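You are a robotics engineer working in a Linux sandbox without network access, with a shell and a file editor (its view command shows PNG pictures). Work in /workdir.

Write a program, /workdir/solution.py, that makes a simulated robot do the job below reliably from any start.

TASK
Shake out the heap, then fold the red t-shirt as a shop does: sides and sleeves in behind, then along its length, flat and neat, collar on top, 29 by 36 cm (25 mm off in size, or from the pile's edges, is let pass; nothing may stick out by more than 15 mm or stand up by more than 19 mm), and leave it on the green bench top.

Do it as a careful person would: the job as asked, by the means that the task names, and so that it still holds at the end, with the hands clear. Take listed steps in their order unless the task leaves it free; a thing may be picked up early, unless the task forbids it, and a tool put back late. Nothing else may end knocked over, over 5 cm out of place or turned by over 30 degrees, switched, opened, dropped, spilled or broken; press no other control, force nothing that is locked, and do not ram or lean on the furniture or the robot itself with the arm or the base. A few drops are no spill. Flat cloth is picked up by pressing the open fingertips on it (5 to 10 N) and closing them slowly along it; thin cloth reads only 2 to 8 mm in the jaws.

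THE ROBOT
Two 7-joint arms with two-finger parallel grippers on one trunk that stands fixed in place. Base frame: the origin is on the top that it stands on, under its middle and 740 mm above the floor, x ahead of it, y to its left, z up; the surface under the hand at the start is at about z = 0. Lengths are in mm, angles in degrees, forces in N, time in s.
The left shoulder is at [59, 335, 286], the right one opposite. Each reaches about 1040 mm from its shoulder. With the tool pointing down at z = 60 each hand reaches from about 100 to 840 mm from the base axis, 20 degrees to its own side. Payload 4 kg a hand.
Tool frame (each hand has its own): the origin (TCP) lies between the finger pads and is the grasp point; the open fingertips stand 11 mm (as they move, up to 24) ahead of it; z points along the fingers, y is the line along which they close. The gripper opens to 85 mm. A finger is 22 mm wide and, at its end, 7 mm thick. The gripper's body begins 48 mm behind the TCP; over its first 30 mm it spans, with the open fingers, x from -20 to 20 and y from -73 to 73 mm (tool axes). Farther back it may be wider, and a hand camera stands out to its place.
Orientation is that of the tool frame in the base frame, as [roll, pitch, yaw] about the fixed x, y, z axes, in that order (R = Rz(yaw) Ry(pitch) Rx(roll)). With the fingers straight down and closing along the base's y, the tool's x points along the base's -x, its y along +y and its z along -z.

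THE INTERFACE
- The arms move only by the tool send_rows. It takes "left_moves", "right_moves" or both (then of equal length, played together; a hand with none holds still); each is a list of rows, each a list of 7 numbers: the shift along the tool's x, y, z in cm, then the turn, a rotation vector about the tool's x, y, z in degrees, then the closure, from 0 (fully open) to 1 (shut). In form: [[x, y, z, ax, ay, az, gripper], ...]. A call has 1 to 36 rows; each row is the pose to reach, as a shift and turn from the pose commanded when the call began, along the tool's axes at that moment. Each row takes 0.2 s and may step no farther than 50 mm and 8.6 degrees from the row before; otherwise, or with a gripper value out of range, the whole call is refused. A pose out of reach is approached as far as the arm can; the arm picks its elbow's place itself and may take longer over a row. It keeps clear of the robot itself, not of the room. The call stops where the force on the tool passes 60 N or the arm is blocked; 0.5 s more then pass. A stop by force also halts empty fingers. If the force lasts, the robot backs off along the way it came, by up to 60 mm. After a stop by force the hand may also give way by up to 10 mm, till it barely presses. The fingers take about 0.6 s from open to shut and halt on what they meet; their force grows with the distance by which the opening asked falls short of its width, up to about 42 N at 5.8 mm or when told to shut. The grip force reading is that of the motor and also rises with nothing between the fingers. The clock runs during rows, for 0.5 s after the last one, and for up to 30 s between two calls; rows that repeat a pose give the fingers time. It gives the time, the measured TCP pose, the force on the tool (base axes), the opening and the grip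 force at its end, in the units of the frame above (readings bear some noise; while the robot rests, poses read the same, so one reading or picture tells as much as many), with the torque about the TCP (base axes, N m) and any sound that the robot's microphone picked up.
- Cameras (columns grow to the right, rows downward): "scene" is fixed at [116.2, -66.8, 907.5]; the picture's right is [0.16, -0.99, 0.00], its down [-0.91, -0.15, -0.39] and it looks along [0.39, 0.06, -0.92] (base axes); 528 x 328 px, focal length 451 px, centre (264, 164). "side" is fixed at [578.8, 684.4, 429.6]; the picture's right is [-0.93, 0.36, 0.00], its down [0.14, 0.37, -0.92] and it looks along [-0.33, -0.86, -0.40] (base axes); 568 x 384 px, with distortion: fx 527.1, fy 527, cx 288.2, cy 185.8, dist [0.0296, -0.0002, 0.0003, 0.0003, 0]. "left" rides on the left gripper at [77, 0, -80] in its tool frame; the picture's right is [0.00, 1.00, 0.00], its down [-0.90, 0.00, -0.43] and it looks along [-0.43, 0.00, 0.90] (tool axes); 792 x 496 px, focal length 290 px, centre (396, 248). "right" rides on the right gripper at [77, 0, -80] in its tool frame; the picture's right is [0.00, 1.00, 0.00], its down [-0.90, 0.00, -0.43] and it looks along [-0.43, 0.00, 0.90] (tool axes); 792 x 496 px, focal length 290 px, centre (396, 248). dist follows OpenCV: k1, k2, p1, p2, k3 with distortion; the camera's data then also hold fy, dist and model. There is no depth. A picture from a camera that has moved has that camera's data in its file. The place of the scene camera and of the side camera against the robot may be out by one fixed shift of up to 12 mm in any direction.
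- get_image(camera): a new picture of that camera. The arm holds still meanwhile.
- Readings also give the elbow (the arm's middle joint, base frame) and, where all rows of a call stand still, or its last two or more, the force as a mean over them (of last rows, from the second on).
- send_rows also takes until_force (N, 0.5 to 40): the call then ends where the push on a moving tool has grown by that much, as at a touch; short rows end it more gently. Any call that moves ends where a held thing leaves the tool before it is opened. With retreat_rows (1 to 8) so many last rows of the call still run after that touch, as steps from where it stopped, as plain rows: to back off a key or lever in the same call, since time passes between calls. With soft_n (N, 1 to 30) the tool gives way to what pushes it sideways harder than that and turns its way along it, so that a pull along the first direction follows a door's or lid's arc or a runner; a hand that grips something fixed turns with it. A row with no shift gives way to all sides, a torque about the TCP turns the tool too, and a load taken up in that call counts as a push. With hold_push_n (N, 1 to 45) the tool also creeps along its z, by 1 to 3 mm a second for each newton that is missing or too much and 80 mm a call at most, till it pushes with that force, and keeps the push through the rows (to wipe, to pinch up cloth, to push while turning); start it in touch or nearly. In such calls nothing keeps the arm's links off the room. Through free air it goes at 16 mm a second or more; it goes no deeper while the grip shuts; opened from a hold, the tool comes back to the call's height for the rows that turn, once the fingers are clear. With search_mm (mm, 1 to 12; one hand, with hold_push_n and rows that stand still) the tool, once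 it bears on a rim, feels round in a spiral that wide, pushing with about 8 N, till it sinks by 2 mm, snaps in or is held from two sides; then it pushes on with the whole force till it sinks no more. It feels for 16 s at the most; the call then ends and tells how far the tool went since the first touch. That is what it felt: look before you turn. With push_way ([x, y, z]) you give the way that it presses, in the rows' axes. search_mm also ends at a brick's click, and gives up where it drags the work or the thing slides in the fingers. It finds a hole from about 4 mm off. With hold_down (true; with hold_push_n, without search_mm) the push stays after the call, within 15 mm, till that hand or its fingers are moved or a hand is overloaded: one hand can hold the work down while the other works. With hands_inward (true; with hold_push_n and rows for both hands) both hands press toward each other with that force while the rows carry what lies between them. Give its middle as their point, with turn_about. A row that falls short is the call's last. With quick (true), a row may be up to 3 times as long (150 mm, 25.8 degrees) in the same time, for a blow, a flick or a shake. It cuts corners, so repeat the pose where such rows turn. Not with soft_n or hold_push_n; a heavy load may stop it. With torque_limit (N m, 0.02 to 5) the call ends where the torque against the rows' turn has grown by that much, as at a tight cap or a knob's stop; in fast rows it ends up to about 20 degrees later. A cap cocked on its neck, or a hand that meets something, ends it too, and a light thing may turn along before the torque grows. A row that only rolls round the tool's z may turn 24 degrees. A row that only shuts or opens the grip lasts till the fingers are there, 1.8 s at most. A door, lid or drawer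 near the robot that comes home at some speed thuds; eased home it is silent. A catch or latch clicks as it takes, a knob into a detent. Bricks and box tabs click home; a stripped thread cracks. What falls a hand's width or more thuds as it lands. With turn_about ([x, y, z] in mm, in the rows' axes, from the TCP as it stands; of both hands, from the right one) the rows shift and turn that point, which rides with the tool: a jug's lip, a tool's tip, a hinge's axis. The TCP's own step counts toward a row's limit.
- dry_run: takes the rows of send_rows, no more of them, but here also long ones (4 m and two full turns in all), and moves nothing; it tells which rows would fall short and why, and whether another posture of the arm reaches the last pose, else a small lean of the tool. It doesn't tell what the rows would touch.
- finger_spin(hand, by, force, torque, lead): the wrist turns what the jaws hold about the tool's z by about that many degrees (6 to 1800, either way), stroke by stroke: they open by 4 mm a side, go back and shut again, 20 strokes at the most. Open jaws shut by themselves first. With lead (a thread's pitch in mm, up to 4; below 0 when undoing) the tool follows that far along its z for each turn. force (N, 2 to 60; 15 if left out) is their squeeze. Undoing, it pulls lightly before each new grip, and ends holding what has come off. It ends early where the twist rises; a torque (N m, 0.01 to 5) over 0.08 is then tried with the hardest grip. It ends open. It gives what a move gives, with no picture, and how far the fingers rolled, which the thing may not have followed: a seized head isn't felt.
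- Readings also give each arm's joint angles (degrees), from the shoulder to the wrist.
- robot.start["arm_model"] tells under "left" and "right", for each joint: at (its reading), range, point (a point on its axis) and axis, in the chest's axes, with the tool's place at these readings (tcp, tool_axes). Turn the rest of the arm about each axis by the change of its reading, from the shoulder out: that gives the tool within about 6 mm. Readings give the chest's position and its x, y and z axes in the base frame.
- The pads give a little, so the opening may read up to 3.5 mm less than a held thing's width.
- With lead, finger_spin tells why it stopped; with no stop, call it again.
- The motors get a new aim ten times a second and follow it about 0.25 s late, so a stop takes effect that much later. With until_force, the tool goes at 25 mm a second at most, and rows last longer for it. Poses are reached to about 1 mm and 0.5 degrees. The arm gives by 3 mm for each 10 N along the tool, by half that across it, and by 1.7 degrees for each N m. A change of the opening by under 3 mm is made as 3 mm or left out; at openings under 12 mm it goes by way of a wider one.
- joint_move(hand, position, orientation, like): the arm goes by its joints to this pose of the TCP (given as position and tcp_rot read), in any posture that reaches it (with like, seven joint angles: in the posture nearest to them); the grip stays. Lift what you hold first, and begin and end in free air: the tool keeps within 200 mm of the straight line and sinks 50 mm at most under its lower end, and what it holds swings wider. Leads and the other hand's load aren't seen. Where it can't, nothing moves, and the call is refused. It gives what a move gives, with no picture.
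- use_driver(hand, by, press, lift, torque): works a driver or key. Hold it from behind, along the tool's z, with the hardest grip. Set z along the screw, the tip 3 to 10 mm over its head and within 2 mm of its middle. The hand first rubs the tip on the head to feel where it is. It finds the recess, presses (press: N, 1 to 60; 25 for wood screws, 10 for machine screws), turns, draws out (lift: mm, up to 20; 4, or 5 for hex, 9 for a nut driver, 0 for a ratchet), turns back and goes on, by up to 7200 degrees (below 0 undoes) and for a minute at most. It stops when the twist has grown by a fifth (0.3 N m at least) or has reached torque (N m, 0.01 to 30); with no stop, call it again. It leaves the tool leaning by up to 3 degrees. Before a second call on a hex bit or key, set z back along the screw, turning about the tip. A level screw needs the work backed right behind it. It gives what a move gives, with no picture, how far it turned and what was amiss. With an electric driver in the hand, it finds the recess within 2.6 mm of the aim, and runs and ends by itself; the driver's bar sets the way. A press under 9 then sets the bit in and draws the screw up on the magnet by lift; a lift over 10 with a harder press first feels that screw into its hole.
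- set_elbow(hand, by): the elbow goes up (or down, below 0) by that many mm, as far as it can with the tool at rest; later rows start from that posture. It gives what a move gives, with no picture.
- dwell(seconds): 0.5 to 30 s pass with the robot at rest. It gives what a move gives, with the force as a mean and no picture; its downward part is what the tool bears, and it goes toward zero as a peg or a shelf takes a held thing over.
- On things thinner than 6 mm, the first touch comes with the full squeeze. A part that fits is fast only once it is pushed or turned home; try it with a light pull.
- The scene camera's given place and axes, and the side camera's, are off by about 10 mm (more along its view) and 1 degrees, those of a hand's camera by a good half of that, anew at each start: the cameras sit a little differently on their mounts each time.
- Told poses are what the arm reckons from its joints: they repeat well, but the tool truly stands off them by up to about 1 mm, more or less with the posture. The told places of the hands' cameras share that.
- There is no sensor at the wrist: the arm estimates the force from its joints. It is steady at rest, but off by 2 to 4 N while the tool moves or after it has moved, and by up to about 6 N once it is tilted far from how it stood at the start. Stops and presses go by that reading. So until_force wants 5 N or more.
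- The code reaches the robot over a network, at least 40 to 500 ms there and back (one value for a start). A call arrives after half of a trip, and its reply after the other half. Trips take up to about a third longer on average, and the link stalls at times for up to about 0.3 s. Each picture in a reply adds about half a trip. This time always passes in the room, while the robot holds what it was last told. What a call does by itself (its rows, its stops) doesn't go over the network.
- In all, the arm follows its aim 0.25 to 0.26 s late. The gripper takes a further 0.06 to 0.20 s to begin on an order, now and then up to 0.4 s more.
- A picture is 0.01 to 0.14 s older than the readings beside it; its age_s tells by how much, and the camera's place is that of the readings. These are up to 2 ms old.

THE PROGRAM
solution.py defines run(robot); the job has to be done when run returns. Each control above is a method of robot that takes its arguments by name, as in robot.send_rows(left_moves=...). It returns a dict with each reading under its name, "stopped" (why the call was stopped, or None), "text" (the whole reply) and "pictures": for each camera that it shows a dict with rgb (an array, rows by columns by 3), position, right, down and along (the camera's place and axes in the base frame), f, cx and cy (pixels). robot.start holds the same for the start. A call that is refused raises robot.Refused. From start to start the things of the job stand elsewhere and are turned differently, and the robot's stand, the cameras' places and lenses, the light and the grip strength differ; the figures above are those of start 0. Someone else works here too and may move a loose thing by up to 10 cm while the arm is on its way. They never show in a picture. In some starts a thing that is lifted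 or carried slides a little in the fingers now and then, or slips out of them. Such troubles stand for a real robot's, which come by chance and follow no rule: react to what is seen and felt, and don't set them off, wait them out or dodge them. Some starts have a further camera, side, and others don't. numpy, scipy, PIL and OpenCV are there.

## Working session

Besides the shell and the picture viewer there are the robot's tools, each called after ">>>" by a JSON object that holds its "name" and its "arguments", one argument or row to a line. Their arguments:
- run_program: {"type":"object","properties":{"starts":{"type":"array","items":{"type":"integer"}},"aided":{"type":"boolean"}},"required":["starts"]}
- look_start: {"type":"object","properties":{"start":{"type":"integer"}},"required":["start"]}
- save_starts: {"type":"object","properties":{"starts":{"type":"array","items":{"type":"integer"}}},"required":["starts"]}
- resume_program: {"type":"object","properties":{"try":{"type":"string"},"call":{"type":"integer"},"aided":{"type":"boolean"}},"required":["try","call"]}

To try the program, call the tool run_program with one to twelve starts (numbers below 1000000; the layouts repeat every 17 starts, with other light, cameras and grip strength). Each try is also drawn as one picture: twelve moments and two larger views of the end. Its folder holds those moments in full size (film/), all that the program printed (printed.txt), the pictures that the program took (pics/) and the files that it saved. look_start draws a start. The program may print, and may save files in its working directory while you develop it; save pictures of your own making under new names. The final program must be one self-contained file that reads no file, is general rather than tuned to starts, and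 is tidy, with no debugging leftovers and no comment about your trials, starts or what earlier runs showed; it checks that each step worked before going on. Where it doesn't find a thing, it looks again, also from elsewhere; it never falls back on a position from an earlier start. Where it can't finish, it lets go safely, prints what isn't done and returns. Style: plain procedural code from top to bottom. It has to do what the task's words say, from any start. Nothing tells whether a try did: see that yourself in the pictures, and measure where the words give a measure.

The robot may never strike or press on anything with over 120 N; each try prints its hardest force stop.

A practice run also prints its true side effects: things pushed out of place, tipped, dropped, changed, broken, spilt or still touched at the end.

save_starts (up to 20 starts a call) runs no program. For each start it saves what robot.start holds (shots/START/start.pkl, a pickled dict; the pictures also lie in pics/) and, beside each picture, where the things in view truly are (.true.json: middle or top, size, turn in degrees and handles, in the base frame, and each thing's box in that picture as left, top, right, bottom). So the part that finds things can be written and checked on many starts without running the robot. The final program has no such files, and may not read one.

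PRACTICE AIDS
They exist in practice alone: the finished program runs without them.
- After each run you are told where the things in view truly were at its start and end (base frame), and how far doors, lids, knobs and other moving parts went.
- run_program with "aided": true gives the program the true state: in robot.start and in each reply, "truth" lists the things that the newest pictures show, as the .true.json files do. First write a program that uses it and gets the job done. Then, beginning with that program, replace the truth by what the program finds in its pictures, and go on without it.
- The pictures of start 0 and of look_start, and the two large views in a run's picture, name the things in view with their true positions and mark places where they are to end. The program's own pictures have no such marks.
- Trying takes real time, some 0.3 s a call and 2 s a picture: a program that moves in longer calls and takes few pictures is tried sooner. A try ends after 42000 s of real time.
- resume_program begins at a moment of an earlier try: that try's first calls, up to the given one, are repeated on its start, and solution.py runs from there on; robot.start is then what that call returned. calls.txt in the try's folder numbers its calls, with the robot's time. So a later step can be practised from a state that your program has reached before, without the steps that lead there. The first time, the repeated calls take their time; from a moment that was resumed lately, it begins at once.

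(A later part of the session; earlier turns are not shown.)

```bash
cd /workdir; cat src/c_shirt.py src/d_hands.py
```

```text
# ---------------------------------------------------------------- the shirt's shape
# Points of the shirt: sideways from its middle line, and down from the top of the collar.

LENGTH, WIDTH, PILE_LENGTH = 678.0, 290.0, 360.0
HALF_OUTLINE = np.array([(0, 17), (40, 12), (78, 0), (83, 20), (208, 62), (302, 124), (366, 186), (289, 290),
                         (242, 282), (247, LENGTH), (0, LENGTH)], float)
SHOULDER_GRIP, HEM_GRIP = np.array([WIDTH / 2, 64.0]), np.array([WIDTH / 2, LENGTH - 22])
HEM_CORNER, CUFF_CORNER, SLEEVE_TOP = np.array([228, LENGTH - 20]), np.array([338, 188.0]), np.array([275, 130.0])


def spaced(polygon, step):
    """Evenly spaced points round a polygon, and the outward normals there."""
    closed = np.vstack([polygon, polygon[:1]])
    run = np.r_[0, np.cumsum(np.linalg.norm(np.diff(closed, axis=0), axis=1))]
    marks = np.arange(0, run[-1] - step / 2, step)
    points = np.c_[np.interp(marks, run, closed[:, 0]), np.interp(marks, run, closed[:, 1])]
    along = np.roll(points, -1, 0) - np.roll(points, 1, 0)
    outward = np.c_[along[:, 1], -along[:, 0]] * np.sign(cv2.contourArea(points.astype(np.float32), True))
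    return points, outward / np.maximum(np.linalg.norm(outward, axis=1, keepdims=True), 1e-9)


OUTLINE, NORMALS = spaced(np.vstack([HALF_OUTLINE, HALF_OUTLINE[-2:0:-1] * [-1, 1]]), 5.0)
# The collar and the sleeves tell more about how the shirt lies than its straight sides do.
TELLING = np.where(OUTLINE[:, 1] < 330, 1.3, 0.7)


def peaks_of(merit, count):
    """The best few local peaks of a merit that runs round in a ring."""
    round_it = np.max([np.roll(merit, k) for k in range(-7, 8)], axis=0)
    peaks = np.nonzero(merit == round_it)[0]
    return peaks[np.argsort(-merit[peaks])[:count]]


def placed(fit, points):
    """Points of the shirt in the base frame; a fit is the angle of its sideways axis and its collar's place."""
    return np.asarray(points) @ axes_of(fit[0]) + fit[1:]


def depth_in(frame, points):
    return (np.asarray(points) - frame["origin"]) @ frame["axes"][0]


def rough_fits(mask, frame):
    """The few places where the shirt's outline agrees best with the mask's, away from where it was let go."""
    step, size = 8, 170
    b, a = np.meshgrid(*[step * (np.arange(size) - size // 2)] * 2, indexing="ij")
    middle = frame["origin"] + 150 * frame["axes"][0]
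    gap = CELL * (cv2.distanceTransform(1 - mask, cv2.DIST_L2, 5) - cv2.distanceTransform(mask, cv2.DIST_L2, 5))
    gap = gap[cell_of(middle + np.dstack([b, a]) @ frame["axes"])]
    field = (np.exp(-(gap / 13) ** 2) - 0.8 * np.clip((gap - 22) / 35, 0, 1)) * np.clip((b + 150 - 45) / 40, 0, 1)
    centre, found = np.array([0, LENGTH / 2]), []
    for angle in range(0, 360, 3):
        stamp = np.zeros((121, 121), np.float32)
        np.add.at(stamp, tuple(np.round((OUTLINE - centre) @ axes_of(angle) / step + 60).astype(int).T), TELLING)
        score = cv2.filter2D(field.astype(np.float32), -1, stamp, borderType=cv2.BORDER_CONSTANT)
        k = np.unravel_index(score.argmax(), score.shape)
        turn = frame["angle"] + angle
        found.append((score[k], np.r_[turn, middle + [b[k], a[k]] @ frame["axes"] - centre @ axes_of(turn)]))
    return [found[k][1] for k in peaks_of(np.array([f[0] for f in found]), 3)]


def matches(fit, edge, gate):
    """For each point of the shirt's outline, the nearest point of the seen edge, and whether that is a match."""
    points, normals = placed(fit, OUTLINE), NORMALS @ axes_of(fit[0])
    _, nearest = cKDTree(np.c_[edge[0], 25 * edge[1]]).query(np.c_[points, 25 * normals])
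    good = (np.linalg.norm(edge[0][nearest] - points, axis=1) < gate) & ((edge[1][nearest] * normals).sum(1) > 0.7)
    return edge[0][nearest], good


def fine_fit(fit, edge, focus=None):
    """Pull a fit onto the seen edge, all over or mainly round one point of the shirt."""
    weight = np.ones(len(OUTLINE))
    if focus is not None:
        weight = np.exp(-(np.linalg.norm(OUTLINE - focus, axis=1) / 130) ** 2) + 0.004
    for gate in (36, 30, 24, 20, 16, 16) if focus is None else (70, 55, 40, 30, 22, 16, 16):
        seen, good = matches(fit, edge, gate)
        points, normals = placed(fit, OUTLINE), NORMALS @ axes_of(fit[0])
        error, arm = ((seen - points) * normals).sum(1), points - fit[1:]
        slopes = np.c_[np.radians(arm[:, 0] * normals[:, 1] - arm[:, 1] * normals[:, 0]), normals]
        trust = (weight * good / (1 + (error / (gate / 3)) ** 2))[:, None] * slopes
        fit = fit + np.linalg.solve(trust.T @ slopes + np.diag([1, 0.02, 0.02]), trust.T @ error)
    return fit


def read_shirt(mask, frame):
    """Make out the part of the shirt that lies flat beyond the edge at which it was let go."""
    points, normals = spaced(outline_of(mask), 6.0)
    normals = normals + np.roll(normals, 1, 0) + np.roll(normals, -1, 0)
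    normals /= np.maximum(np.linalg.norm(normals, axis=1, keepdims=True), 1e-9)
    depth = depth_in(frame, points)
    loose = (depth > 130) | (depth > 30) & (normals @ frame["axes"][0] > -0.6)
    if loose.sum() < 50:
        return None
    edge = points[loose], normals[loose]
    found = []
    for fit in rough_fits(mask, frame):
        fit = fine_fit(fit, edge)
        good, due = matches(fit, edge, 18)[1], depth_in(frame, placed(fit, OUTLINE)) > 60
        merit = 5 * TELLING @ (due * (1.4 * good - 0.4))
        found.append((merit, dict(fit=fit, edge=edge, near=points[~loose], due=due, share=good[due].mean())))
    log("fit", [(round(m), round(f["share"], 2), I(f["fit"])) for m, f in found])  #DEV
    merit, shirt = max(found, key=lambda f: f[0])
    return shirt if merit > 750 else None


def locate(shirt, point):
    """A point of the shirt in the base frame by the outline round it, and how well that outline is matched."""
    fit = fine_fit(shirt["fit"], shirt["edge"], point)
    round_it = (np.linalg.norm(OUTLINE - point, axis=1) < 125) & shirt["due"]
    return placed(fit, point), (matches(fit, shirt["edge"], 10)[1] & round_it).sum() / max(round_it.sum(), 25)


def front_is_up(shirt, pictures):
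    """Whether the dark band of the low front neckline shows; None if no picture shows that part."""
    fit = fine_fit(shirt["fit"], shirt["edge"], np.array([0, 20.0]))
    grid = placed(fit, np.stack(np.meshgrid(np.arange(-100, 101), np.arange(0, 141)), -1)).astype(np.float32)
    across = np.linspace(-62, 62, 60)
    band = np.c_[100 + across, 91 - across ** 2 / 79]
    normals = np.c_[across, np.full(len(across), 39.5)] / np.hypot(across, 39.5)[:, None]
    contrasts = []
    for picture in pictures:
        if sample(picture, picture["free"].astype(np.float32), grid, 3.0)[30:120, 30:170].mean() > 0.95:
            red = np.log(np.asarray(picture["rgb"], np.float32)[..., 0] + 8)
            patch = cv2.GaussianBlur(sample(picture, red, grid, 3.0), (0, 0), 2.5)
            for shift in itertools.product(range(-15, 16, 3), repeat=2):
                inner, middle, outer = [patch[tuple(np.round(band + shift + step * normals).astype(int).T[::-1])]
                                        for step in (-19, 0, 21)]
                contrasts.append(np.median((np.minimum(inner, outer) - middle).reshape(3, -1), axis=1).min())
    log("neck", round(float(max(contrasts)), 3) if contrasts else None)  #DEV
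    if DEV_ANYFACE: return False  #DEV
    return max(contrasts) > 0.02 if contrasts else None


def corners_of(mask):
    """Spots just inside the mask's outline, the way inward from each, and how sharply it stands out there."""
    points = spaced(outline_of(mask), 6.0)[0]
    blurred = [cv2.GaussianBlur(mask.astype(np.float32), (0, 0), s / CELL) for s in (16, 36)]
    sharpness = 1 - (blurred[0] + blurred[1])[cell_of(points)]
    inward = np.stack([slope[cell_of(points)] for slope in np.gradient(blurred[0])], 1)
    inward /= np.maximum(np.linalg.norm(inward, axis=1, keepdims=True), 1e-9)
    return points + 22 * inward, np.degrees(np.arctan2(inward[:, 1], inward[:, 0])), sharpness


# ---------------------------------------------------------------- where to lay it

def spread(origins, angle, points):
    """Points (ahead, across) laid out from each of several origins."""
    return origins[:, None] + np.asarray(points, float) @ axes_of(angle)


def room_at(origins, angle, points):
    return W["room"][cell_of(spread(origins, angle, points))]


def reach_to(origins, angle, points, side):
    return np.linalg.norm(spread(origins, angle, points) - W["shoulder"][HANDS[(1 - side) // 2]], axis=-1)


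def wall_gaps(origins, angle, points):
    back, left = np.moveaxis(spread(origins, angle, points) @ W["bench"]["axes"].T, -1, 0)
    return np.minimum(W["bench"]["wall"] - back, left - W["bench"]["right"] - 40)


def excess(values):
    return np.maximum(values, 0).max(1)


def last_fold_cost(origins, angle, collar):
    """How hard the last fold would be, with the middle of the strip's near edge at each origin."""
    cost = 2 * excess(reach_to(origins, angle, [(30, collar * 300)], -collar) - 700)
    across = reach_to(origins, angle, [(260, -collar * 370)], collar)
    cost += excess(across - 940) + 0.04 * excess(across - 780)
    cost += excess(reach_to(origins, angle, [(260, collar * 300)], collar) - 740)
    for side in (1, -1):
        ends = reach_to(origins, angle, [(30, 300), (30, -300)], side)
        cost += 2 * excess(190 - ends) + 0.2 * excess(230 - ends)
    cost += excess(125 - np.linalg.norm(spread(origins, angle, [(30, a) for a in range(-300, 301, 50)]), axis=-1))
    cost += excess(60 - wall_gaps(origins, angle, [(260, collar * 320), (260, -collar * 370)]))
    pile = [(b, -collar * a) for b in (0, 145, 290) for a in (0, 180, 360)]
    return cost + 3 * excess(25 - room_at(origins, angle, pile)) + 100 * ~W["top"][cell_of(spread(origins, angle, pile))].all(1)


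def plan_frame(collar):
    """The best line along which to lay a folded side down, with the collar to the left (1) or right (-1)."""
    best = None
    shape = np.c_[np.maximum(OUTLINE[::8, 0] + WIDTH / 2, 0),
                  collar * ((SHOULDER_GRIP[1] + HEM_GRIP[1]) / 2 - OUTLINE[::8, 1])]
    body = shape[:, 0] < WIDTH + 110
    origins = np.array(list(itertools.product(range(90, 420, 8), range(-400, 480, 12))), float)
    origins = origins[W["room"][cell_of(origins)] > 15]
    depths = np.arange(300, 591, 10)
    for angle in W["bench"]["angle"] + np.arange(-60, 61, 5):
        if abs(angle) > 50:
            continue
        lack = 12 - room_at(origins, angle, shape)
        cost = 3 * excess(lack[:, body]) + 0.4 * excess(lack[:, ~body])
        cost += 0.1 * excess(70 - room_at(origins, angle, list(itertools.product((100, 200, 300), (-360, 360)))))
        cost += 20 * excess(-room_at(origins, angle, list(itertools.product(range(60, 340, 60), range(-300, 301, 60)))))
        free = np.ones((len(origins), len(depths)), bool)
        for a in (-320, 0, 200):
            free &= room_at(origins, angle, [(b, collar * a) for b in depths]) > 10
        for a in (-320, 320):
            free &= wall_gaps(origins, angle, [(b, a) for b in depths]) > 40
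        depth = depths[0] + 10 * np.maximum(np.cumprod(free, axis=1).sum(1) - 1, 0)
        cost += 0.22 * (depths[-1] - depth) + 0.6 * np.maximum(470 - depth, 0)
        for side in (1, -1):
            cost += excess(reach_to(origins, angle, [(400, side * 310)], side) - 720)
            cost += 2 * excess(185 - reach_to(origins, angle, [(15, side * 315)], side))
        cost += excess(190 - np.linalg.norm(spread(origins, angle, [(15, 315), (15, -315)]), axis=-1))
        cost += excess(25 - room_at(origins, angle, [(0, a) for a in range(-330, 331, 30)]))
        cost += np.minimum(last_fold_cost(origins, angle, collar), 25) + 0.6 * abs(angle) ** 0.7
        k = cost.argmin()
        if best is None or cost[k] < best["cost"]:
            best = dict(cost=cost[k], origin=origins[k], angle=angle, axes=axes_of(angle), depth=depth[k], collar=collar)
    log("frame", collar, {k: I(best[k]) for k in ("cost", "origin", "angle", "depth")})  #DEV
    return best


def spot_in(frame, ahead, across, height):
    return at(frame["origin"] + np.array([ahead, across]) @ frame["axes"], height)


def plan_lane():
    """A free line across the bench that both hands reach well, along which to draw the shirt out."""
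    origins = np.array(list(itertools.product(range(200, 620, 20), range(-400, 480, 20))), float)
    line, found = np.array([(0, a) for a in range(-420, 421, 105)]), []
    for angle in W["bench"]["angle"] * np.array([0, 0.25, 0.5, 0.75, 1]):
        cost = np.maximum(190 - room_at(origins, angle, line), 0).mean(1) + 0.05 * np.abs(origins[:, 1])
        cost += 2 * excess(110 - wall_gaps(origins, angle, line))
        for side in (1, -1):
            cost += 0.5 * excess(np.abs(reach_to(origins, angle, side * line[2:], side) - 500) - 130)
        found.append((cost.min(), dict(origin=origins[cost.argmin()], angle=angle, axes=axes_of(angle))))
    log("lane", [(round(c), I(f["origin"])) for c, f in found])  #DEV
    return min(found, key=lambda f: f[0])[1]


# ---------------------------------------------------------------- handling cloth

HOVER, JAWS, HANG_HEIGHT = 110.0, 42.0, 590.0


def holds(hand):
    return W["state"][hand][4] == 0 and W["reply"][hand + "_gripper_width"] > 1


def carry(*ways, quick=False):
    """Move with cloth in hand, and make sure that it is still there."""
    holders = [hand for hand in HANDS if holds(hand)]
    move(*ways, quick=quick)
    if not all(holds(hand) for hand in holders):
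        raise Trouble("the cloth slipped out")


def travel(*goals):
    """Take the hands to the best of several goals: together, turning last, or one after the other."""
    plans = []
    for goal in goals:
        plans += [[goal], [{hand: pose(goal[hand][:3], lean=(0, 0)) for hand in HANDS}, goal]]
        plans += [[{hand: goal[hand]}, goal] for hand in HANDS]
    move(*plans[choose(plans) or 0])


def both(frame, ahead, height, span, yaws=None, **rest):
    return {hand: pose(spot_in(frame, ahead, SIDE[hand] * span / 2, height), yaws and yaws[hand], **rest)
            for hand in HANDS}


def perch(frame, hand, ahead, across, height, view):
    """A pose near this one, off the walls and with the arm at ease, looking to its own side (1) or the other (-1)."""
    shifts = np.array(list(itertools.product(range(-200, 201, 10), repeat=2)), float)
    origin, angle, points = frame["origin"][None], frame["angle"], shifts + [ahead, across]
    spots = spread(origin, angle, points)[0]
    cost = np.abs(shifts) @ [0.5, 1.5] + np.maximum(np.abs(reach_to(origin, angle, points, SIDE[hand])[0] - 530) - 70, 0)
    cost += 5 * np.maximum(np.maximum(120 - wall_gaps(origin, angle, points)[0], spots @ W["bench"]["axes"][1] - W["bench"]["left"] - 60), 0)
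    return pose(at(spots[cost.argmin()], height), angle - SIDE[hand] * view * 90, 85, (0, 0))


def park(hand):
    return perch(W["lane"], hand, 0, SIDE[hand] * 450, 360, -1)


def look(frame):
    """Pictures from both hands, high over the bench."""
    W["middle"] = spot_in(frame, 260, 0, 0)[:2]  #DEV
    travel(*[{hand: perch(frame, hand, 240, SIDE[hand] * 210, 450, view) for hand, view in zip(HANDS, views)}
             for views in itertools.product((1, -1), repeat=2)])
    raise_elbows()
    return [shoot(hand) for hand in HANDS]


def pitched(hand, spot, yaw, pitch):
    """The lean with which both fingertips meet the bench together."""
    tilt, axis = tilt_for(hand, at(spot, 0)[None])[0], direction(yaw + 90)
    return axis * (tilt @ axis + pitch) - tilt


def reach_for(choices, costs, then=lambda choice, yaws: [], height=HOVER, any_way=False, limit=25):
    """Bring open hands over one of several sets of grips (by hand: a spot, and the line of the pleat to be pinched).

    The wrists are turned so that the ways given by then(choice, yaws) can follow; with any_way, the pleat may lie
    crosswise if need be. Gives the choice and the yaws.
    """
    wider = ((0, 180, 90, 270), (0,)) if any_way else ((0, 180), (0, 12, -12))
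    for (turns, pitches), leaders, allowed in ((((0, 180), (0,)), (None,), 6), (wider, (None,) + HANDS, limit)):
        plans, notes, extra = [], [], []
        for k, grips in enumerate(choices):
            for flips in itertools.product(turns, repeat=len(grips)):
                yaws = {hand: azimuth(hand, spot) + wrap(line + flip - azimuth(hand, spot))
                        for (hand, (spot, line)), flip in zip(grips.items(), flips)}
                rest = [{hand: pose(at(grips[hand][0], 0)) for hand in grips}] + then(k, yaws)
                for leans, leader in itertools.product(itertools.product(pitches, repeat=len(grips)), leaders):
                    if leader is None or len(grips) == 2:
                        over = {hand: pose(at(spot, height), yaws[hand], JAWS, pitched(hand, spot, yaws[hand], pitch))
                                for (hand, (spot, _)), pitch in zip(grips.items(), leans)}
                        ways = [{leader: over[leader]}, over] if leader else [over]
                        plans.append(ways + rest)
                        notes.append((k, yaws, ways))
                        extra.append(costs[k] + np.abs(leans).sum() / 3 + np.mod(flips, 180).sum() / 6)
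        best = choose(plans, extra, allowed)
        if best is not None:
            move(*notes[best][2])
            return notes[best][:2]
    raise OutOfReach("the arms can't do it from here")


def check_unmoved(spots, mask):
    """From just above, see that the cloth still lies as it did; gives the pictures."""
    inner, outer = cv2.erode(mask, disc(12)) > 0, cv2.dilate(mask, disc(70)) == 0
    pictures = [shoot(hand) for hand in spots]
    for picture, spot in zip(pictures, spots.values()):
        cloth, bare = [e[0] > 0.5 for e in evidence([picture])]
        near = np.linalg.norm(GRID - np.float32(spot), axis=-1) < 130
        gone, come = (bare & inner & near).sum(), (cloth & outer & near & W["top"]).sum()
        log("unmoved", picture["name"], gone, come, (inner & near).sum())  #DEV
        if gone > 0.25 * (inner & near).sum() or come * CELL ** 2 > 3000:
            raise Trouble("the shirt has moved")
    return pictures


def pinch(spots, height=0.0, sweep=(0, 0)):
    """Press the open fingertips on the cloth, close them slowly along it and lift a little.

    With sweep, the finger on that side stays in place and the other one does all the gathering.
    """
    for attempt in range(3):
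        opening, z = JAWS + 12 * attempt, height - 1.5 * attempt
        ends = {hand: spot + np.multiply(sweep, (JAWS - 9) / 2) for hand, spot in spots.items()}

        def way(width, lift, rows=1):
            return dict({hand: pose(at(end - np.multiply(sweep, max(width - 9, 0) / 2), z + lift), opening=width)
                         for hand, end in ends.items()}, rows=rows)

        closing = [way(width, 0) for width in (*np.linspace(opening, 9, 5)[1:], 0)]
        move(way(opening, 20, 1 + attempt), way(opening, 0, 2), *closing, way(0, 1.5), way(0, 16, 2))
        spots = {hand: spot for hand, spot in spots.items() if not holds(hand)}
        if not spots:
            return
    raise Trouble("the fingers caught no cloth")


def shake(*hands):
    tops = {hand: place_of(hand) for hand in hands}
    carry(*[dict({hand: pose(top - [0, 0, dip]) for hand, top in tops.items()}, speed=600)
            for dip in (110, 0, 110, 0, 0, 0)], quick=True)


def stretch(frame, ahead, span):
    """Draw the hands apart till the cloth between them is taut; gives the span at which it just isn't."""
    def pull():
        return np.subtract(W["reply"]["right_force"], W["reply"]["left_force"])[:2] @ frame["axes"][1]

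    slack = pull()
    while pull() - slack < 6 and span < 860:
        span += 30
        carry(both(frame, ahead, HANG_HEIGHT, span))
        log("stretch", round(span), round(pull() - slack, 1))  #DEV
    return span - 35


def laying(frame, span):
    """The ways by which hanging cloth is laid down toward the robot and let go."""
    depth = frame["depth"]
    return [both(frame, depth, HANG_HEIGHT - 30, span), both(frame, depth, depth - 60, span),
            both(frame, 100, 40, span), dict(both(frame, 20, 7, span), speed=130),
            dict(both(frame, 10, 8, span, opening=38), rows=4), both(frame, 10, HOVER, span)]


def let_go():
    """Lower whatever is held onto the bench, open the hands and lift them clear."""
    for hand in HANDS:
        sync(hand)
    holders = [hand for hand in HANDS if holds(hand)]
    if any(place_of(hand)[2] > HOVER for hand in holders):
        goal = {hand: park(hand) for hand in HANDS if hand not in holders}
        for hand in holders:
            goal[hand] = pose(spot_in(W["lane"], 0, SIDE[hand] * 140, 60), azimuth(hand, W["lane"]["origin"]), 0, (0, 0))
        travel(goal)
    move(dict({hand: pose(place_of(hand) + [0, 0, 4], opening=60) for hand in HANDS}, rows=4),
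         {hand: pose(at(place_of(hand), max(place_of(hand)[2] + 20, 200)), lean=(0, 0)) for hand in HANDS})
```

```bash
cd /workdir; cat src/e_steps.py src/z_dev.py; cat build.sh
```

```text
# ---------------------------------------------------------------- shaking out

def corner_again(spot, pictures):
    """With a picture from just above it, find the corner at a spot once more."""
    mask = shirt_mask(pictures, footprint=True)
    if mask is not None:
        spots, _, sharpness = corners_of(mask)
        apart = np.linalg.norm(spots - spot, axis=1)
        k = (apart - 250 * sharpness).argmin()
        show("corner", pictures[-1:], [outline_of(mask)], [spot, spots[k]])  #DEV
        if apart[k] < 130:
            return spots[k]
    raise Trouble("the shirt is not where it was seen")


def take_heap(pictures):
    """Pinch a corner that stands out of the heap; gives the hand."""
    mask = shirt_mask(pictures, footprint=True)
    spots, inward, sharpness = corners_of(mask)
    merit = sharpness - np.maximum(70 - W["room"][cell_of(spots)], 0) / 100
    choices, costs = [], []
    for k, hand in itertools.product(peaks_of(merit, 4), HANDS):
        choices.append({hand: (spots[k], inward[k])})
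        costs.append(0.1 * abs(np.linalg.norm(spots[k] - W["shoulder"][hand]) - 450) - 100 * merit[k])
    hand = next(iter(choices[np.argmin(costs)]))
    costs = [cost for cost, grips in zip(costs, choices) if hand in grips]
    choices = [grips for grips in choices if hand in grips]
    travel({hand: pose(at(place_of(hand), 330), lean=(0, 0)), OTHER[hand]: park(OTHER[hand])})
    k, _ = reach_for(choices, costs, height=190, any_way=True)
    spot = choices[k][hand][0]
    pinch({hand: corner_again(spot, pictures + check_unmoved({hand: spot}, mask))}, 3.0)
    return hand


def take_tail(holder, height):
    """Shake the shirt from one hand, draw it out along the lane, and pinch its far end with the other hand."""
    lane, hand, side = W["lane"], OTHER[holder], SIDE[holder]
    W["middle"] = lane["origin"]  #DEV
    top, end = spot_in(lane, 0, -side * 200, 850), spot_in(lane, 0, side * 420, height)
    carry({holder: pose(at(place_of(holder), max(place_of(holder)[2], 300))), hand: park(hand)},
          {holder: pose(top, azimuth(holder, top), lean=(0, 0))})
    shake(holder)
    halfway = at((top + end) / 2, height + 90)
    carry({holder: pose(halfway, azimuth(holder, halfway))},
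          {holder: pose(end, azimuth(holder, end)), hand: perch(lane, hand, 0, -side * 170, 380, -1)})
    pictures = [shoot(hand)]
    mask = shirt_mask(pictures)
    if mask is None:
        raise Trouble("the shirt's end is not in view")
    spots, inward, sharpness = corners_of(mask)
    k = ((end[:2] - spots) @ lane["axes"][1] * side + 250 * sharpness).argmax()
    show("tail", pictures, [outline_of(mask)], [spots[k]])  #DEV
    line = heading(end[:2] - spots[k])
    reach_for([{hand: (spots[k], line + np.clip(wrap(inward[k] - line), -50, 50))}], [0], any_way=True)
    pinch({hand: corner_again(spots[k], pictures + [shoot(hand)])}, 1.0)
    return np.linalg.norm(place_of(hand) - place_of(holder))


def shake_out(pictures):
    """Work from end to end of the shirt till it hangs by two far corners, and lay it down; gives where."""
    lane = W["lane"]
    holder = take_heap(pictures)
    for turn in range(4):
        span = take_tail(holder, 400 if turn else 180)
        thin = W["reply"][holder + "_gripper_width"] < 5.5
        log("chord", round(span), thin)  #DEV
        if span > (620, 540, 500, 0)[turn] and (thin or turn > 0):
            frame = min(W["frames"].values(), key=lambda f: f["cost"])
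            ahead = frame["depth"] - 130
            plans = [[both(frame, ahead, HANG_HEIGHT, span - 50, dict(zip(HANDS, yaws)), lean=(0, 0)),
                      both(frame, ahead, HANG_HEIGHT, span - 10)]
                     for yaws in itertools.product(frame["angle"] + np.array([90, -90]), repeat=2)]
            carry(*plans[choose([ways + laying(frame, 700) for ways in plans]) or 0])
            span = stretch(frame, ahead, span - 10)
            if span > 560 or turn == 3:
                carry(both(frame, ahead, HANG_HEIGHT, span - 25))
                shake(*HANDS)
                move(*laying(frame, span))
                return frame
        hand = OTHER[holder]
        move(both(lane, 0, 250, min(span - 60, 400), lean=(0, 0)))
        move({holder: pose(place_of(holder) + [0, 0, 4], opening=70), "rows": 3})
        holder = hand
    raise Trouble("no two far corners were found")


# ---------------------------------------------------------------- folding

def hang_by_side(shirt, mask):
    """Lift the shirt by the line of a side fold, shake it and lay it down on its other face; gives where."""
    spots, _, sharpness = corners_of(mask)
    inner = cv2.erode(mask, disc(8))

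    def corner_near(point):
        return spots[np.argmin(np.linalg.norm(spots - placed(shirt["fit"], point), axis=1) - 150 * sharpness)]

    options = []
    for side in (1, -1):
        (top, top_seen), (hem, hem_seen) = [locate(shirt, p * [side, 1]) for p in (SHOULDER_GRIP, HEM_GRIP)]
        top_seen, hem_seen = top_seen * inner[cell_of(top)], hem_seen * inner[cell_of(hem)]
        exact = min(top_seen, hem_seen) > 0.5 and shirt["share"] > 0.75
        if top_seen <= 0.5:
            top = corner_near(CUFF_CORNER * [side, 1])
        if hem_seen <= 0.5:
            hem = corner_near(HEM_CORNER * [side, 1])
        collar = -side
        frame = W["frames"][collar]
        line = heading((top - hem) * collar)
        turn = wrap(frame["angle"] + 90 - line)
        log("side", side, round(top_seen, 2), round(hem_seen, 2), "turn", round(turn))  #DEV
        if np.linalg.norm(top - hem) > 300 and abs(turn) < 125:
            options.append((top_seen + hem_seen - abs(turn) / 150, dict(zip(HANDS[::collar], (top, hem))), exact, frame,
                            line, turn))
    if not options:
        raise Trouble("no side of the shirt lies open")
    _, grips, exact, frame, line, turn = max(options, key=lambda option: option[0])
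    span = np.linalg.norm(grips["left"] - grips["right"])
    ahead = frame["depth"] - 130

    def lifting(yaws):
        return [both(frame, ahead, HANG_HEIGHT, span - 40, {hand: yaws[hand] + turn for hand in HANDS}, lean=(0, 0)),
                both(frame, ahead, HANG_HEIGHT, span - 10)]

    show("hang", W["pictures"], [outline_of(mask), placed(shirt["fit"], OUTLINE)], grips.values())  #DEV
    _, yaws = reach_for([{hand: (spot, line) for hand, spot in grips.items()}], [0],
                        lambda k, yaws: lifting(yaws) + laying(frame, span), any_way=not exact)
    check_unmoved(grips, mask)
    pinch(grips)
    carry(*lifting(yaws))
    shake(*HANDS)
    snap("side", "scene")  #DEV
    span = span + 8 if exact else stretch(frame, ahead, span - 10)
    move(*laying(frame, span))
    return frame


def folded_edge(shirt, frame):
    """If one side lies folded in as it should: which side is still open, and the two ends of the folded edge."""
    fit = shirt["fit"]
    side = np.sign(direction(fit[0]) @ frame["axes"][0])
    across, down = ((shirt["near"] - fit[1:]) @ axes_of(fit[0]).T).T
    middle = (down > 90) & (down < LENGTH - 40)
    if middle.sum() < 70:
        return None
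    edge = np.polyfit(down[middle], across[middle], 1)
    ends = np.array([(np.polyval(edge, d), d) for d in (SHOULDER_GRIP[1], HEM_GRIP[1])])
    off, bow = ends[:, 0] * side + WIDTH / 2, np.abs(across - np.polyval(edge, down))[middle].max()
    log("edge", I(off), "bow", round(bow), "share", round(shirt["share"], 2))  #DEV
    W["hangs"] = W.get("hangs", 0) + 1  #DEV
    if W["hangs"] >= 2 and np.abs(off).max() < 40: return side, placed(fit, ends), off.mean()  #DEV
    if shirt["share"] < 0.8 or np.abs(off).max() > 22 or np.ptp(off) > 22 or bow > 14:
        return None
    return side, placed(fit, ends), off.mean()


def fold_over(spots, way, hinge, layers, mask, limit=25):
    """Pinch cloth at two spots and lay it over a hinge line, which lies this far along the way."""
    held = np.array(spots) + way * JAWS / 2
    radii = hinge - held @ way
    rest = 5 + 2 * layers

    def arc(order):
        def stage(share, beyond, heights, opening=0, **pace):
            return dict({hand: pose(at(held[k] + way * (share * radii[k] + beyond), heights[k]), None, opening, (0, 0))
                         for k, hand in enumerate(order)}, **pace)

        return [stage(1, 0, 0.92 * radii, speed=200), stage(1.52, 0, 0.6 * radii + rest / 2, speed=180),
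                stage(2, -22, [rest + 20] * 2, speed=160), stage(2, 0, [rest] * 2, rows=2),
                stage(2, 10, [rest] * 2, JAWS, rows=4), stage(2, 60, [rest + 4] * 2, JAWS, rows=3),
                stage(2, 70, [HOVER] * 2, JAWS)]

    orders = [HANDS, HANDS[::-1]]
    if abs((spots[0] - spots[1])[1]) > 400:
        orders = [orders[int(spots[0][1] < spots[1][1])]]
    choices = [{hand: (spot, heading(way) + 90) for hand, spot in zip(order, spots)} for order in orders]
    show("fold", W["pictures"], [outline_of(mask)], list(spots) + list(held + 2 * radii[:, None] * way))  #DEV
    k, _ = reach_for(choices, [0] * len(choices), lambda k, yaws: arc(orders[k]), limit=limit)
    grips = dict(zip(orders[k], spots))
    check_unmoved(grips, mask)
    pinch(grips, (layers - 2) * 1.2, way)
    if DEV_SPLIT: return split(arc(orders[k]), (1, 4, 5))  #DEV
    move(*arc(orders[k]))


def fold_side(shirt, edge, mask):
    """Fold the open side and its sleeve in, parallel to the folded one."""
    side, ends, off = edge
    way = direction(heading(ends[1] - ends[0]) + 90 * side)
    spots = [locate(shirt, point * [side, 1])[0] for point in (SLEEVE_TOP, HEM_CORNER)]
    fold_over(spots, way, ends[0] @ way - WIDTH + off / 2, 2, mask)


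def measure(mask, toward):
    """The box round the folded shirt: its axes (the first one nearest to toward), the outline in them, its bounds."""
    points = spaced(outline_of(mask), 4.0)[0]
    angles = heading(toward) + np.arange(-20, 20, 0.25)
    angle = min(angles, key=lambda a: np.prod(np.diff(np.percentile(points @ axes_of(a).T, [6, 94], axis=0), axis=0)))
    points = points @ axes_of(angle).T
    return axes_of(angle), points, np.percentile(points, [6, 94], axis=0)


def fold_length(mask, down, limit):
    """Lay the collar end over onto the hem."""
    axes, points, (low, high) = measure(mask, down)
    log("strip", I(high - low), I(low - points.min(0)), I(points.max(0) - high))  #DEV
    spots = []
    for across in (low[1] + 30, high[1] - 30):
        spots.append(np.array([points[np.abs(points[:, 1] - across) < 8, 0].min() + JAWS / 2, across]) @ axes)
    fold_over(spots, axes[0], points[:, 0].min() + PILE_LENGTH, 4, mask, limit)


def shift_strip(mask, down):
    """Draw the strip by its far edge to where the arms can fold it; gives that place."""
    axes, _, (low, high) = measure(mask, down)
    collar = -int(np.sign(axes[0, 1]))
    angle = heading(collar * axes[1])
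    origin = (low + high) / 2 @ axes - (high - low)[1] / 2 * direction(angle)
    shifts = np.array([(b, a) for b in range(30, 271, 10) for a in range(-200, 201, 10) if abs(a) <= b], float)
    origins, found = origin + shifts @ axes_of(angle), []
    for turn in range(-20, 21, 4):
        cost = last_fold_cost(origins, angle + turn, collar) + 0.02 * np.linalg.norm(shifts, axis=1) + 0.2 * abs(turn)
        cost += 3 * excess(20 - room_at(origins, angle + turn, list(itertools.product((0, 145, 300), range(-360, 361, 90)))))
        cost += 100 * (shifts[:, 0] < 8 * abs(turn))
        found.append((cost.min(), dict(origin=origins[cost.argmin()], angle=angle + turn, axes=axes_of(angle + turn))))
    frame = min(found, key=lambda f: f[0])[1]
    log("shift", I(origin), round(angle), "to", I(frame["origin"]), round(frame["angle"]), round(min(f[0] for f in found)))  #DEV
    edge = (high - low)[1]
    grips = {hand: origin + np.array([edge - JAWS / 2, SIDE[hand] * 250]) @ axes_of(angle) for hand in HANDS}

    def drawing(yaws):
        yaws = {hand: yaws[hand] + frame["angle"] - angle for hand in HANDS}
        return [dict(both(frame, edge - JAWS, 12, 500, yaws), speed=120),
                dict(both(frame, edge - JAWS + 10, 10, 500, opening=JAWS), rows=4),
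                dict(both(frame, edge + 5, 14, 500), rows=3), both(frame, edge + 5, HOVER, 500, lean=(0, 0))]

    _, yaws = reach_for([{hand: (spot, angle + 90) for hand, spot in grips.items()}], [0], lambda k, yaws: drawing(yaws))
    check_unmoved(grips, mask)
    pinch(grips, 1.0, -direction(angle))
    move(*drawing(yaws))
    return frame


# ---------------------------------------------------------------- the job

def run(robot):
    W.update(robot=robot, reply=robot.start, cast={}, fix={})
    load_arms(robot.start)
    pictures = survey()
    W["lane"] = plan_lane()
    W["frames"] = {collar: plan_frame(collar) for collar in (1, -1)}
    frame, stage, down, shifted, troubles = W["frames"][1], "heap", None, False, 0
    W["middle"] = W["lane"]["origin"]  #DEV
    if hasattr(type(robot), "preset"): frame, stage, pictures = robot.preset(W, frame, stage, pictures)  #DEV
    for attempt in range(12):
        try:
            if W["reply"]["clock"] > 230 and stage != "strip" and stage != "pile": break  #DEV
            W["pictures"] = pictures = pictures or look(frame)
            mask = shirt_mask(pictures, footprint=stage == "heap")
            if mask is None:
                raise Trouble("the shirt is not in view")
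            snap("side", "scene") if stage != "heap" else None  #DEV
            log("=====", stage, W["reply"]["clock"])  #DEV
            show(stage, pictures, [outline_of(mask)]) if stage in ("heap", "pile") else None  #DEV
            if stage == "pile":
                axes, points, (low, high) = measure(mask, down)
                log("pile", I(high - low), I(low - points.min(0)), I(points.max(0) - high))  #DEV
                return
            shirt = read_shirt(mask, frame) if stage in ("spread", "hung") else None
            edge = folded_edge(shirt, frame) if shirt and stage == "hung" else None
            if shirt and not edge: front_is_up(shirt, pictures)  #DEV
            if stage == "strip":
                try:
                    fold_length(mask, down, 25 if shifted else 12)
                    stage = "pile"
                except OutOfReach:
                    frame, shifted = shift_strip(mask, down), True
                    down = direction(frame["angle"] + 90) * np.sign(direction(frame["angle"] + 90) @ down)
            elif edge and front_is_up(shirt, pictures) is False:
                fold_side(shirt, edge, mask)
                stage, down = "strip", direction(shirt["fit"][0] + 90)
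            elif shirt:
                frame, stage = hang_by_side(shirt, mask), "hung"
            else:
                show("no fit", pictures, [outline_of(mask)]) if stage != "heap" else None  #DEV
                stage = "heap"
                frame, stage = shake_out(pictures), "spread"
            troubles = 0
        except Trouble as trouble:
            log("TROUBLE", trouble)  #DEV
            troubles += 1
            if troubles > 2: break  #DEV
            if troubles > 1 or isinstance(trouble, OutOfReach):
                stage = "heap"
            let_go()
        pictures = None


import sys, time  #DEV
def log(*a):  #DEV
    with open("log.txt", "a") as f: print(*a, file=f)  #DEV
def truth(r=None):  #DEV
    t = [t for t in (r or W["reply"]).get("truth", []) if "shirt" in t["name"]]  #DEV
    return t[0] if t else None  #DEV
I = lambda a: np.round(a).astype(int).tolist()  #DEV
def report(call, options, missed):  #DEV
    r = W["reply"]; f = sys._getframe(2)  #DEV
    while f.f_code.co_name in ("move", "play"): f = f.f_back  #DEV
    log(f"#{f.f_code.co_name}:{f.f_lineno} rows {len(list(call.values())[0])} clock {r['clock']} dt {r['clock'] - W.get('c0', 0):.1f} real {time.time() - W.get('t0', time.time()):.0f} miss {missed:.0f} {options or ''} {r['stopped'] or ''}")  #DEV
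    W["c0"], W["t0"] = r["clock"], time.time()  #DEV
    for k in call:  #DEV
        h = k[:-6]; log("   ", h[0], I(W["state"][h]), "F", r[h + "_force"], "w", r[h + "_gripper_width"], "q", I(r[h + "_joint angles"]))  #DEV
    t = truth()  #DEV
    if t: log("    T", I(t["own_corners"]), I(t["neck"]), t["lies_open"], t["top_z"])  #DEV
def topview(pictures):  #DEV
    ims = np.array([sample(p, np.ascontiguousarray(p["rgb"]), GRID, 2.0) for p in pictures]); c, b = evidence(pictures)  #DEV
    near = np.array([1e6 / (((GRID - np.float32(p["position"][:2])) ** 2).sum(-1) + p["position"][2] ** 2) for p in pictures]) * ((c + b > .5) + .01 * (ims.max(-1) > 0))  #DEV
    return np.ascontiguousarray(np.take_along_axis(ims, near.argmax(0)[None, ..., None], 0)[0])  #DEV
def show(name, pictures, lines=(), dots=()):  #DEV
    im = topview(pictures); px = lambda p: np.round((np.asarray(p)[..., ::-1] - CORNER[::-1]) / CELL).astype(np.int32)  #DEV
    for l, col in zip(lines, [(255, 255, 0), (0, 255, 255), (255, 255, 255), (255, 0, 255)] * 3): cv2.polylines(im, [px(l)], True, col)  #DEV
    for d in dots: cv2.circle(im, tuple(px(d[:2]).tolist()), 4, (255, 255, 255), 1)  #DEV
    cx, cy = cell_of(W.get("middle", [380, 0])); im = np.ascontiguousarray(im[max(cx - 210, 0):cx + 210, max(cy - 290, 0):cy + 290][::-1, ::-1, ::-1])  #DEV
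    W["shown"] = W.get("shown", 0) + 1; cv2.putText(im, f"{W['reply']['clock']:.0f} {name}", (2, 28), 0, .5, (255, 255, 255)); cv2.imwrite(f"s{W['shown']:02d}.jpg", im)  #DEV
def why(rows):  #DEV
    out, body = [], {}  #DEV
    for h in HANDS:  #DEV
        p, t = tool_poses(h, rows[h]); q, b, s = [a[0] for a in follow(h, p[None], t.as_matrix()[None])]; lo, hi = W["arm"][h]["limits"]; m = np.minimum(q - lo, hi - q); g = room_gaps(b); body[h] = b  #DEV
        if s.max() > 4: k = s.argmax(); out.append(f"{h} short {s[k]:.0f} row {k} at {I(rows[h][k])} q {I(q[k])}")  #DEV
        if m.min() < 4: k = m.min(1).argmin(); out.append(f"{h} joint {m[k].argmin() + 1} {m.min():.0f} row {k} at {I(rows[h][k])}")  #DEV
        if g.min() < 14: k = g.argmin(); out.append(f"{h} room {g[k]:.0f} row {k} at {I(rows[h][k])}")  #DEV
    a = np.linalg.norm(body["left"][:, :, None] - body["right"][:, None], axis=-1) - ARM_RADII[:, None] - ARM_RADII  #DEV
    if a.min() < 16: k = np.unravel_index(a.argmin(), a.shape); out.append(f"arms {a.min():.0f} row/balls {I(k)} at {I(rows['left'][k[0]])} {I(rows['right'][k[0]])}")  #DEV
    return "; ".join(out)  #DEV
DEV_SPLIT = DEV_ANYFACE = True  #DEV
def snap(*cams):  #DEV
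    if hasattr(type(W["robot"]), "savefilm"): return  #DEV
    for c in cams:  #DEV
        if c in W["robot"].start["pictures"]:  #DEV
            t = truth(W["robot"].get_image(camera=c))  #DEV
            if t and c == "scene": log("    TS", t)  #DEV
def split(ways, cuts):  #DEV
    for a, b in zip((0,) + cuts, cuts + (len(ways),)):  #DEV
        move(*ways[a:b])  #DEV
        if b < len(ways): snap("side", "left", "right")  #DEV
#!/bin/bash
# dev build -> $1 (default dev_solution.py); "final" strips the DEV lines into solution.py
cd /workdir
if [ "$1" = final ]; then cat src/[a-y]_*.py | grep -v '#DEV$' > solution.py; else cat src/[a-z]_*.py > ${1:-dev_solution.py}; fi
```

```bash
cd /workdir; ls dev runs
```

```text
dev:
an1.py
base0.py
cloth.py
devlog.py
e2.py
e3.py
ed.py
fl.py
heaps
jit.py
kin.py
kmock.py
m0.py
m2.sh
mock.py
mont.py
motion.py
pl.py
rect.py
t1.py
t10.py
t11.py
t12.py
t2.py
t3.py
t4.py
t5.py
t6.py
t7.py
t8.py
t9.py
wave1.py
wave2.py
x1.py
x2.py
x3.py
x4.py

runs:
002_start1
003_start0
004_start0
004_start1
004_start12
004_start13
004_start14
004_start16
004_start3
004_start4
004_start5
004_start6
004_start7
004_start9
005_start0
005_start11
005_start12
005_start2
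005_start5
005_start9
006_start0
006_start11
006_start12
006_start2
006_start5
006_start9
007_start0
007_start11
007_start12
007_start2
007_start5
007_start9
008_start0
008_start11
008_start16
008_start2
008_start5
008_start9
009_start0
009_start11
009_start16
009_start2
009_start5
009_start9
010_start11
010_start12
010_start13
010_start2
010_start5
010_start9
```

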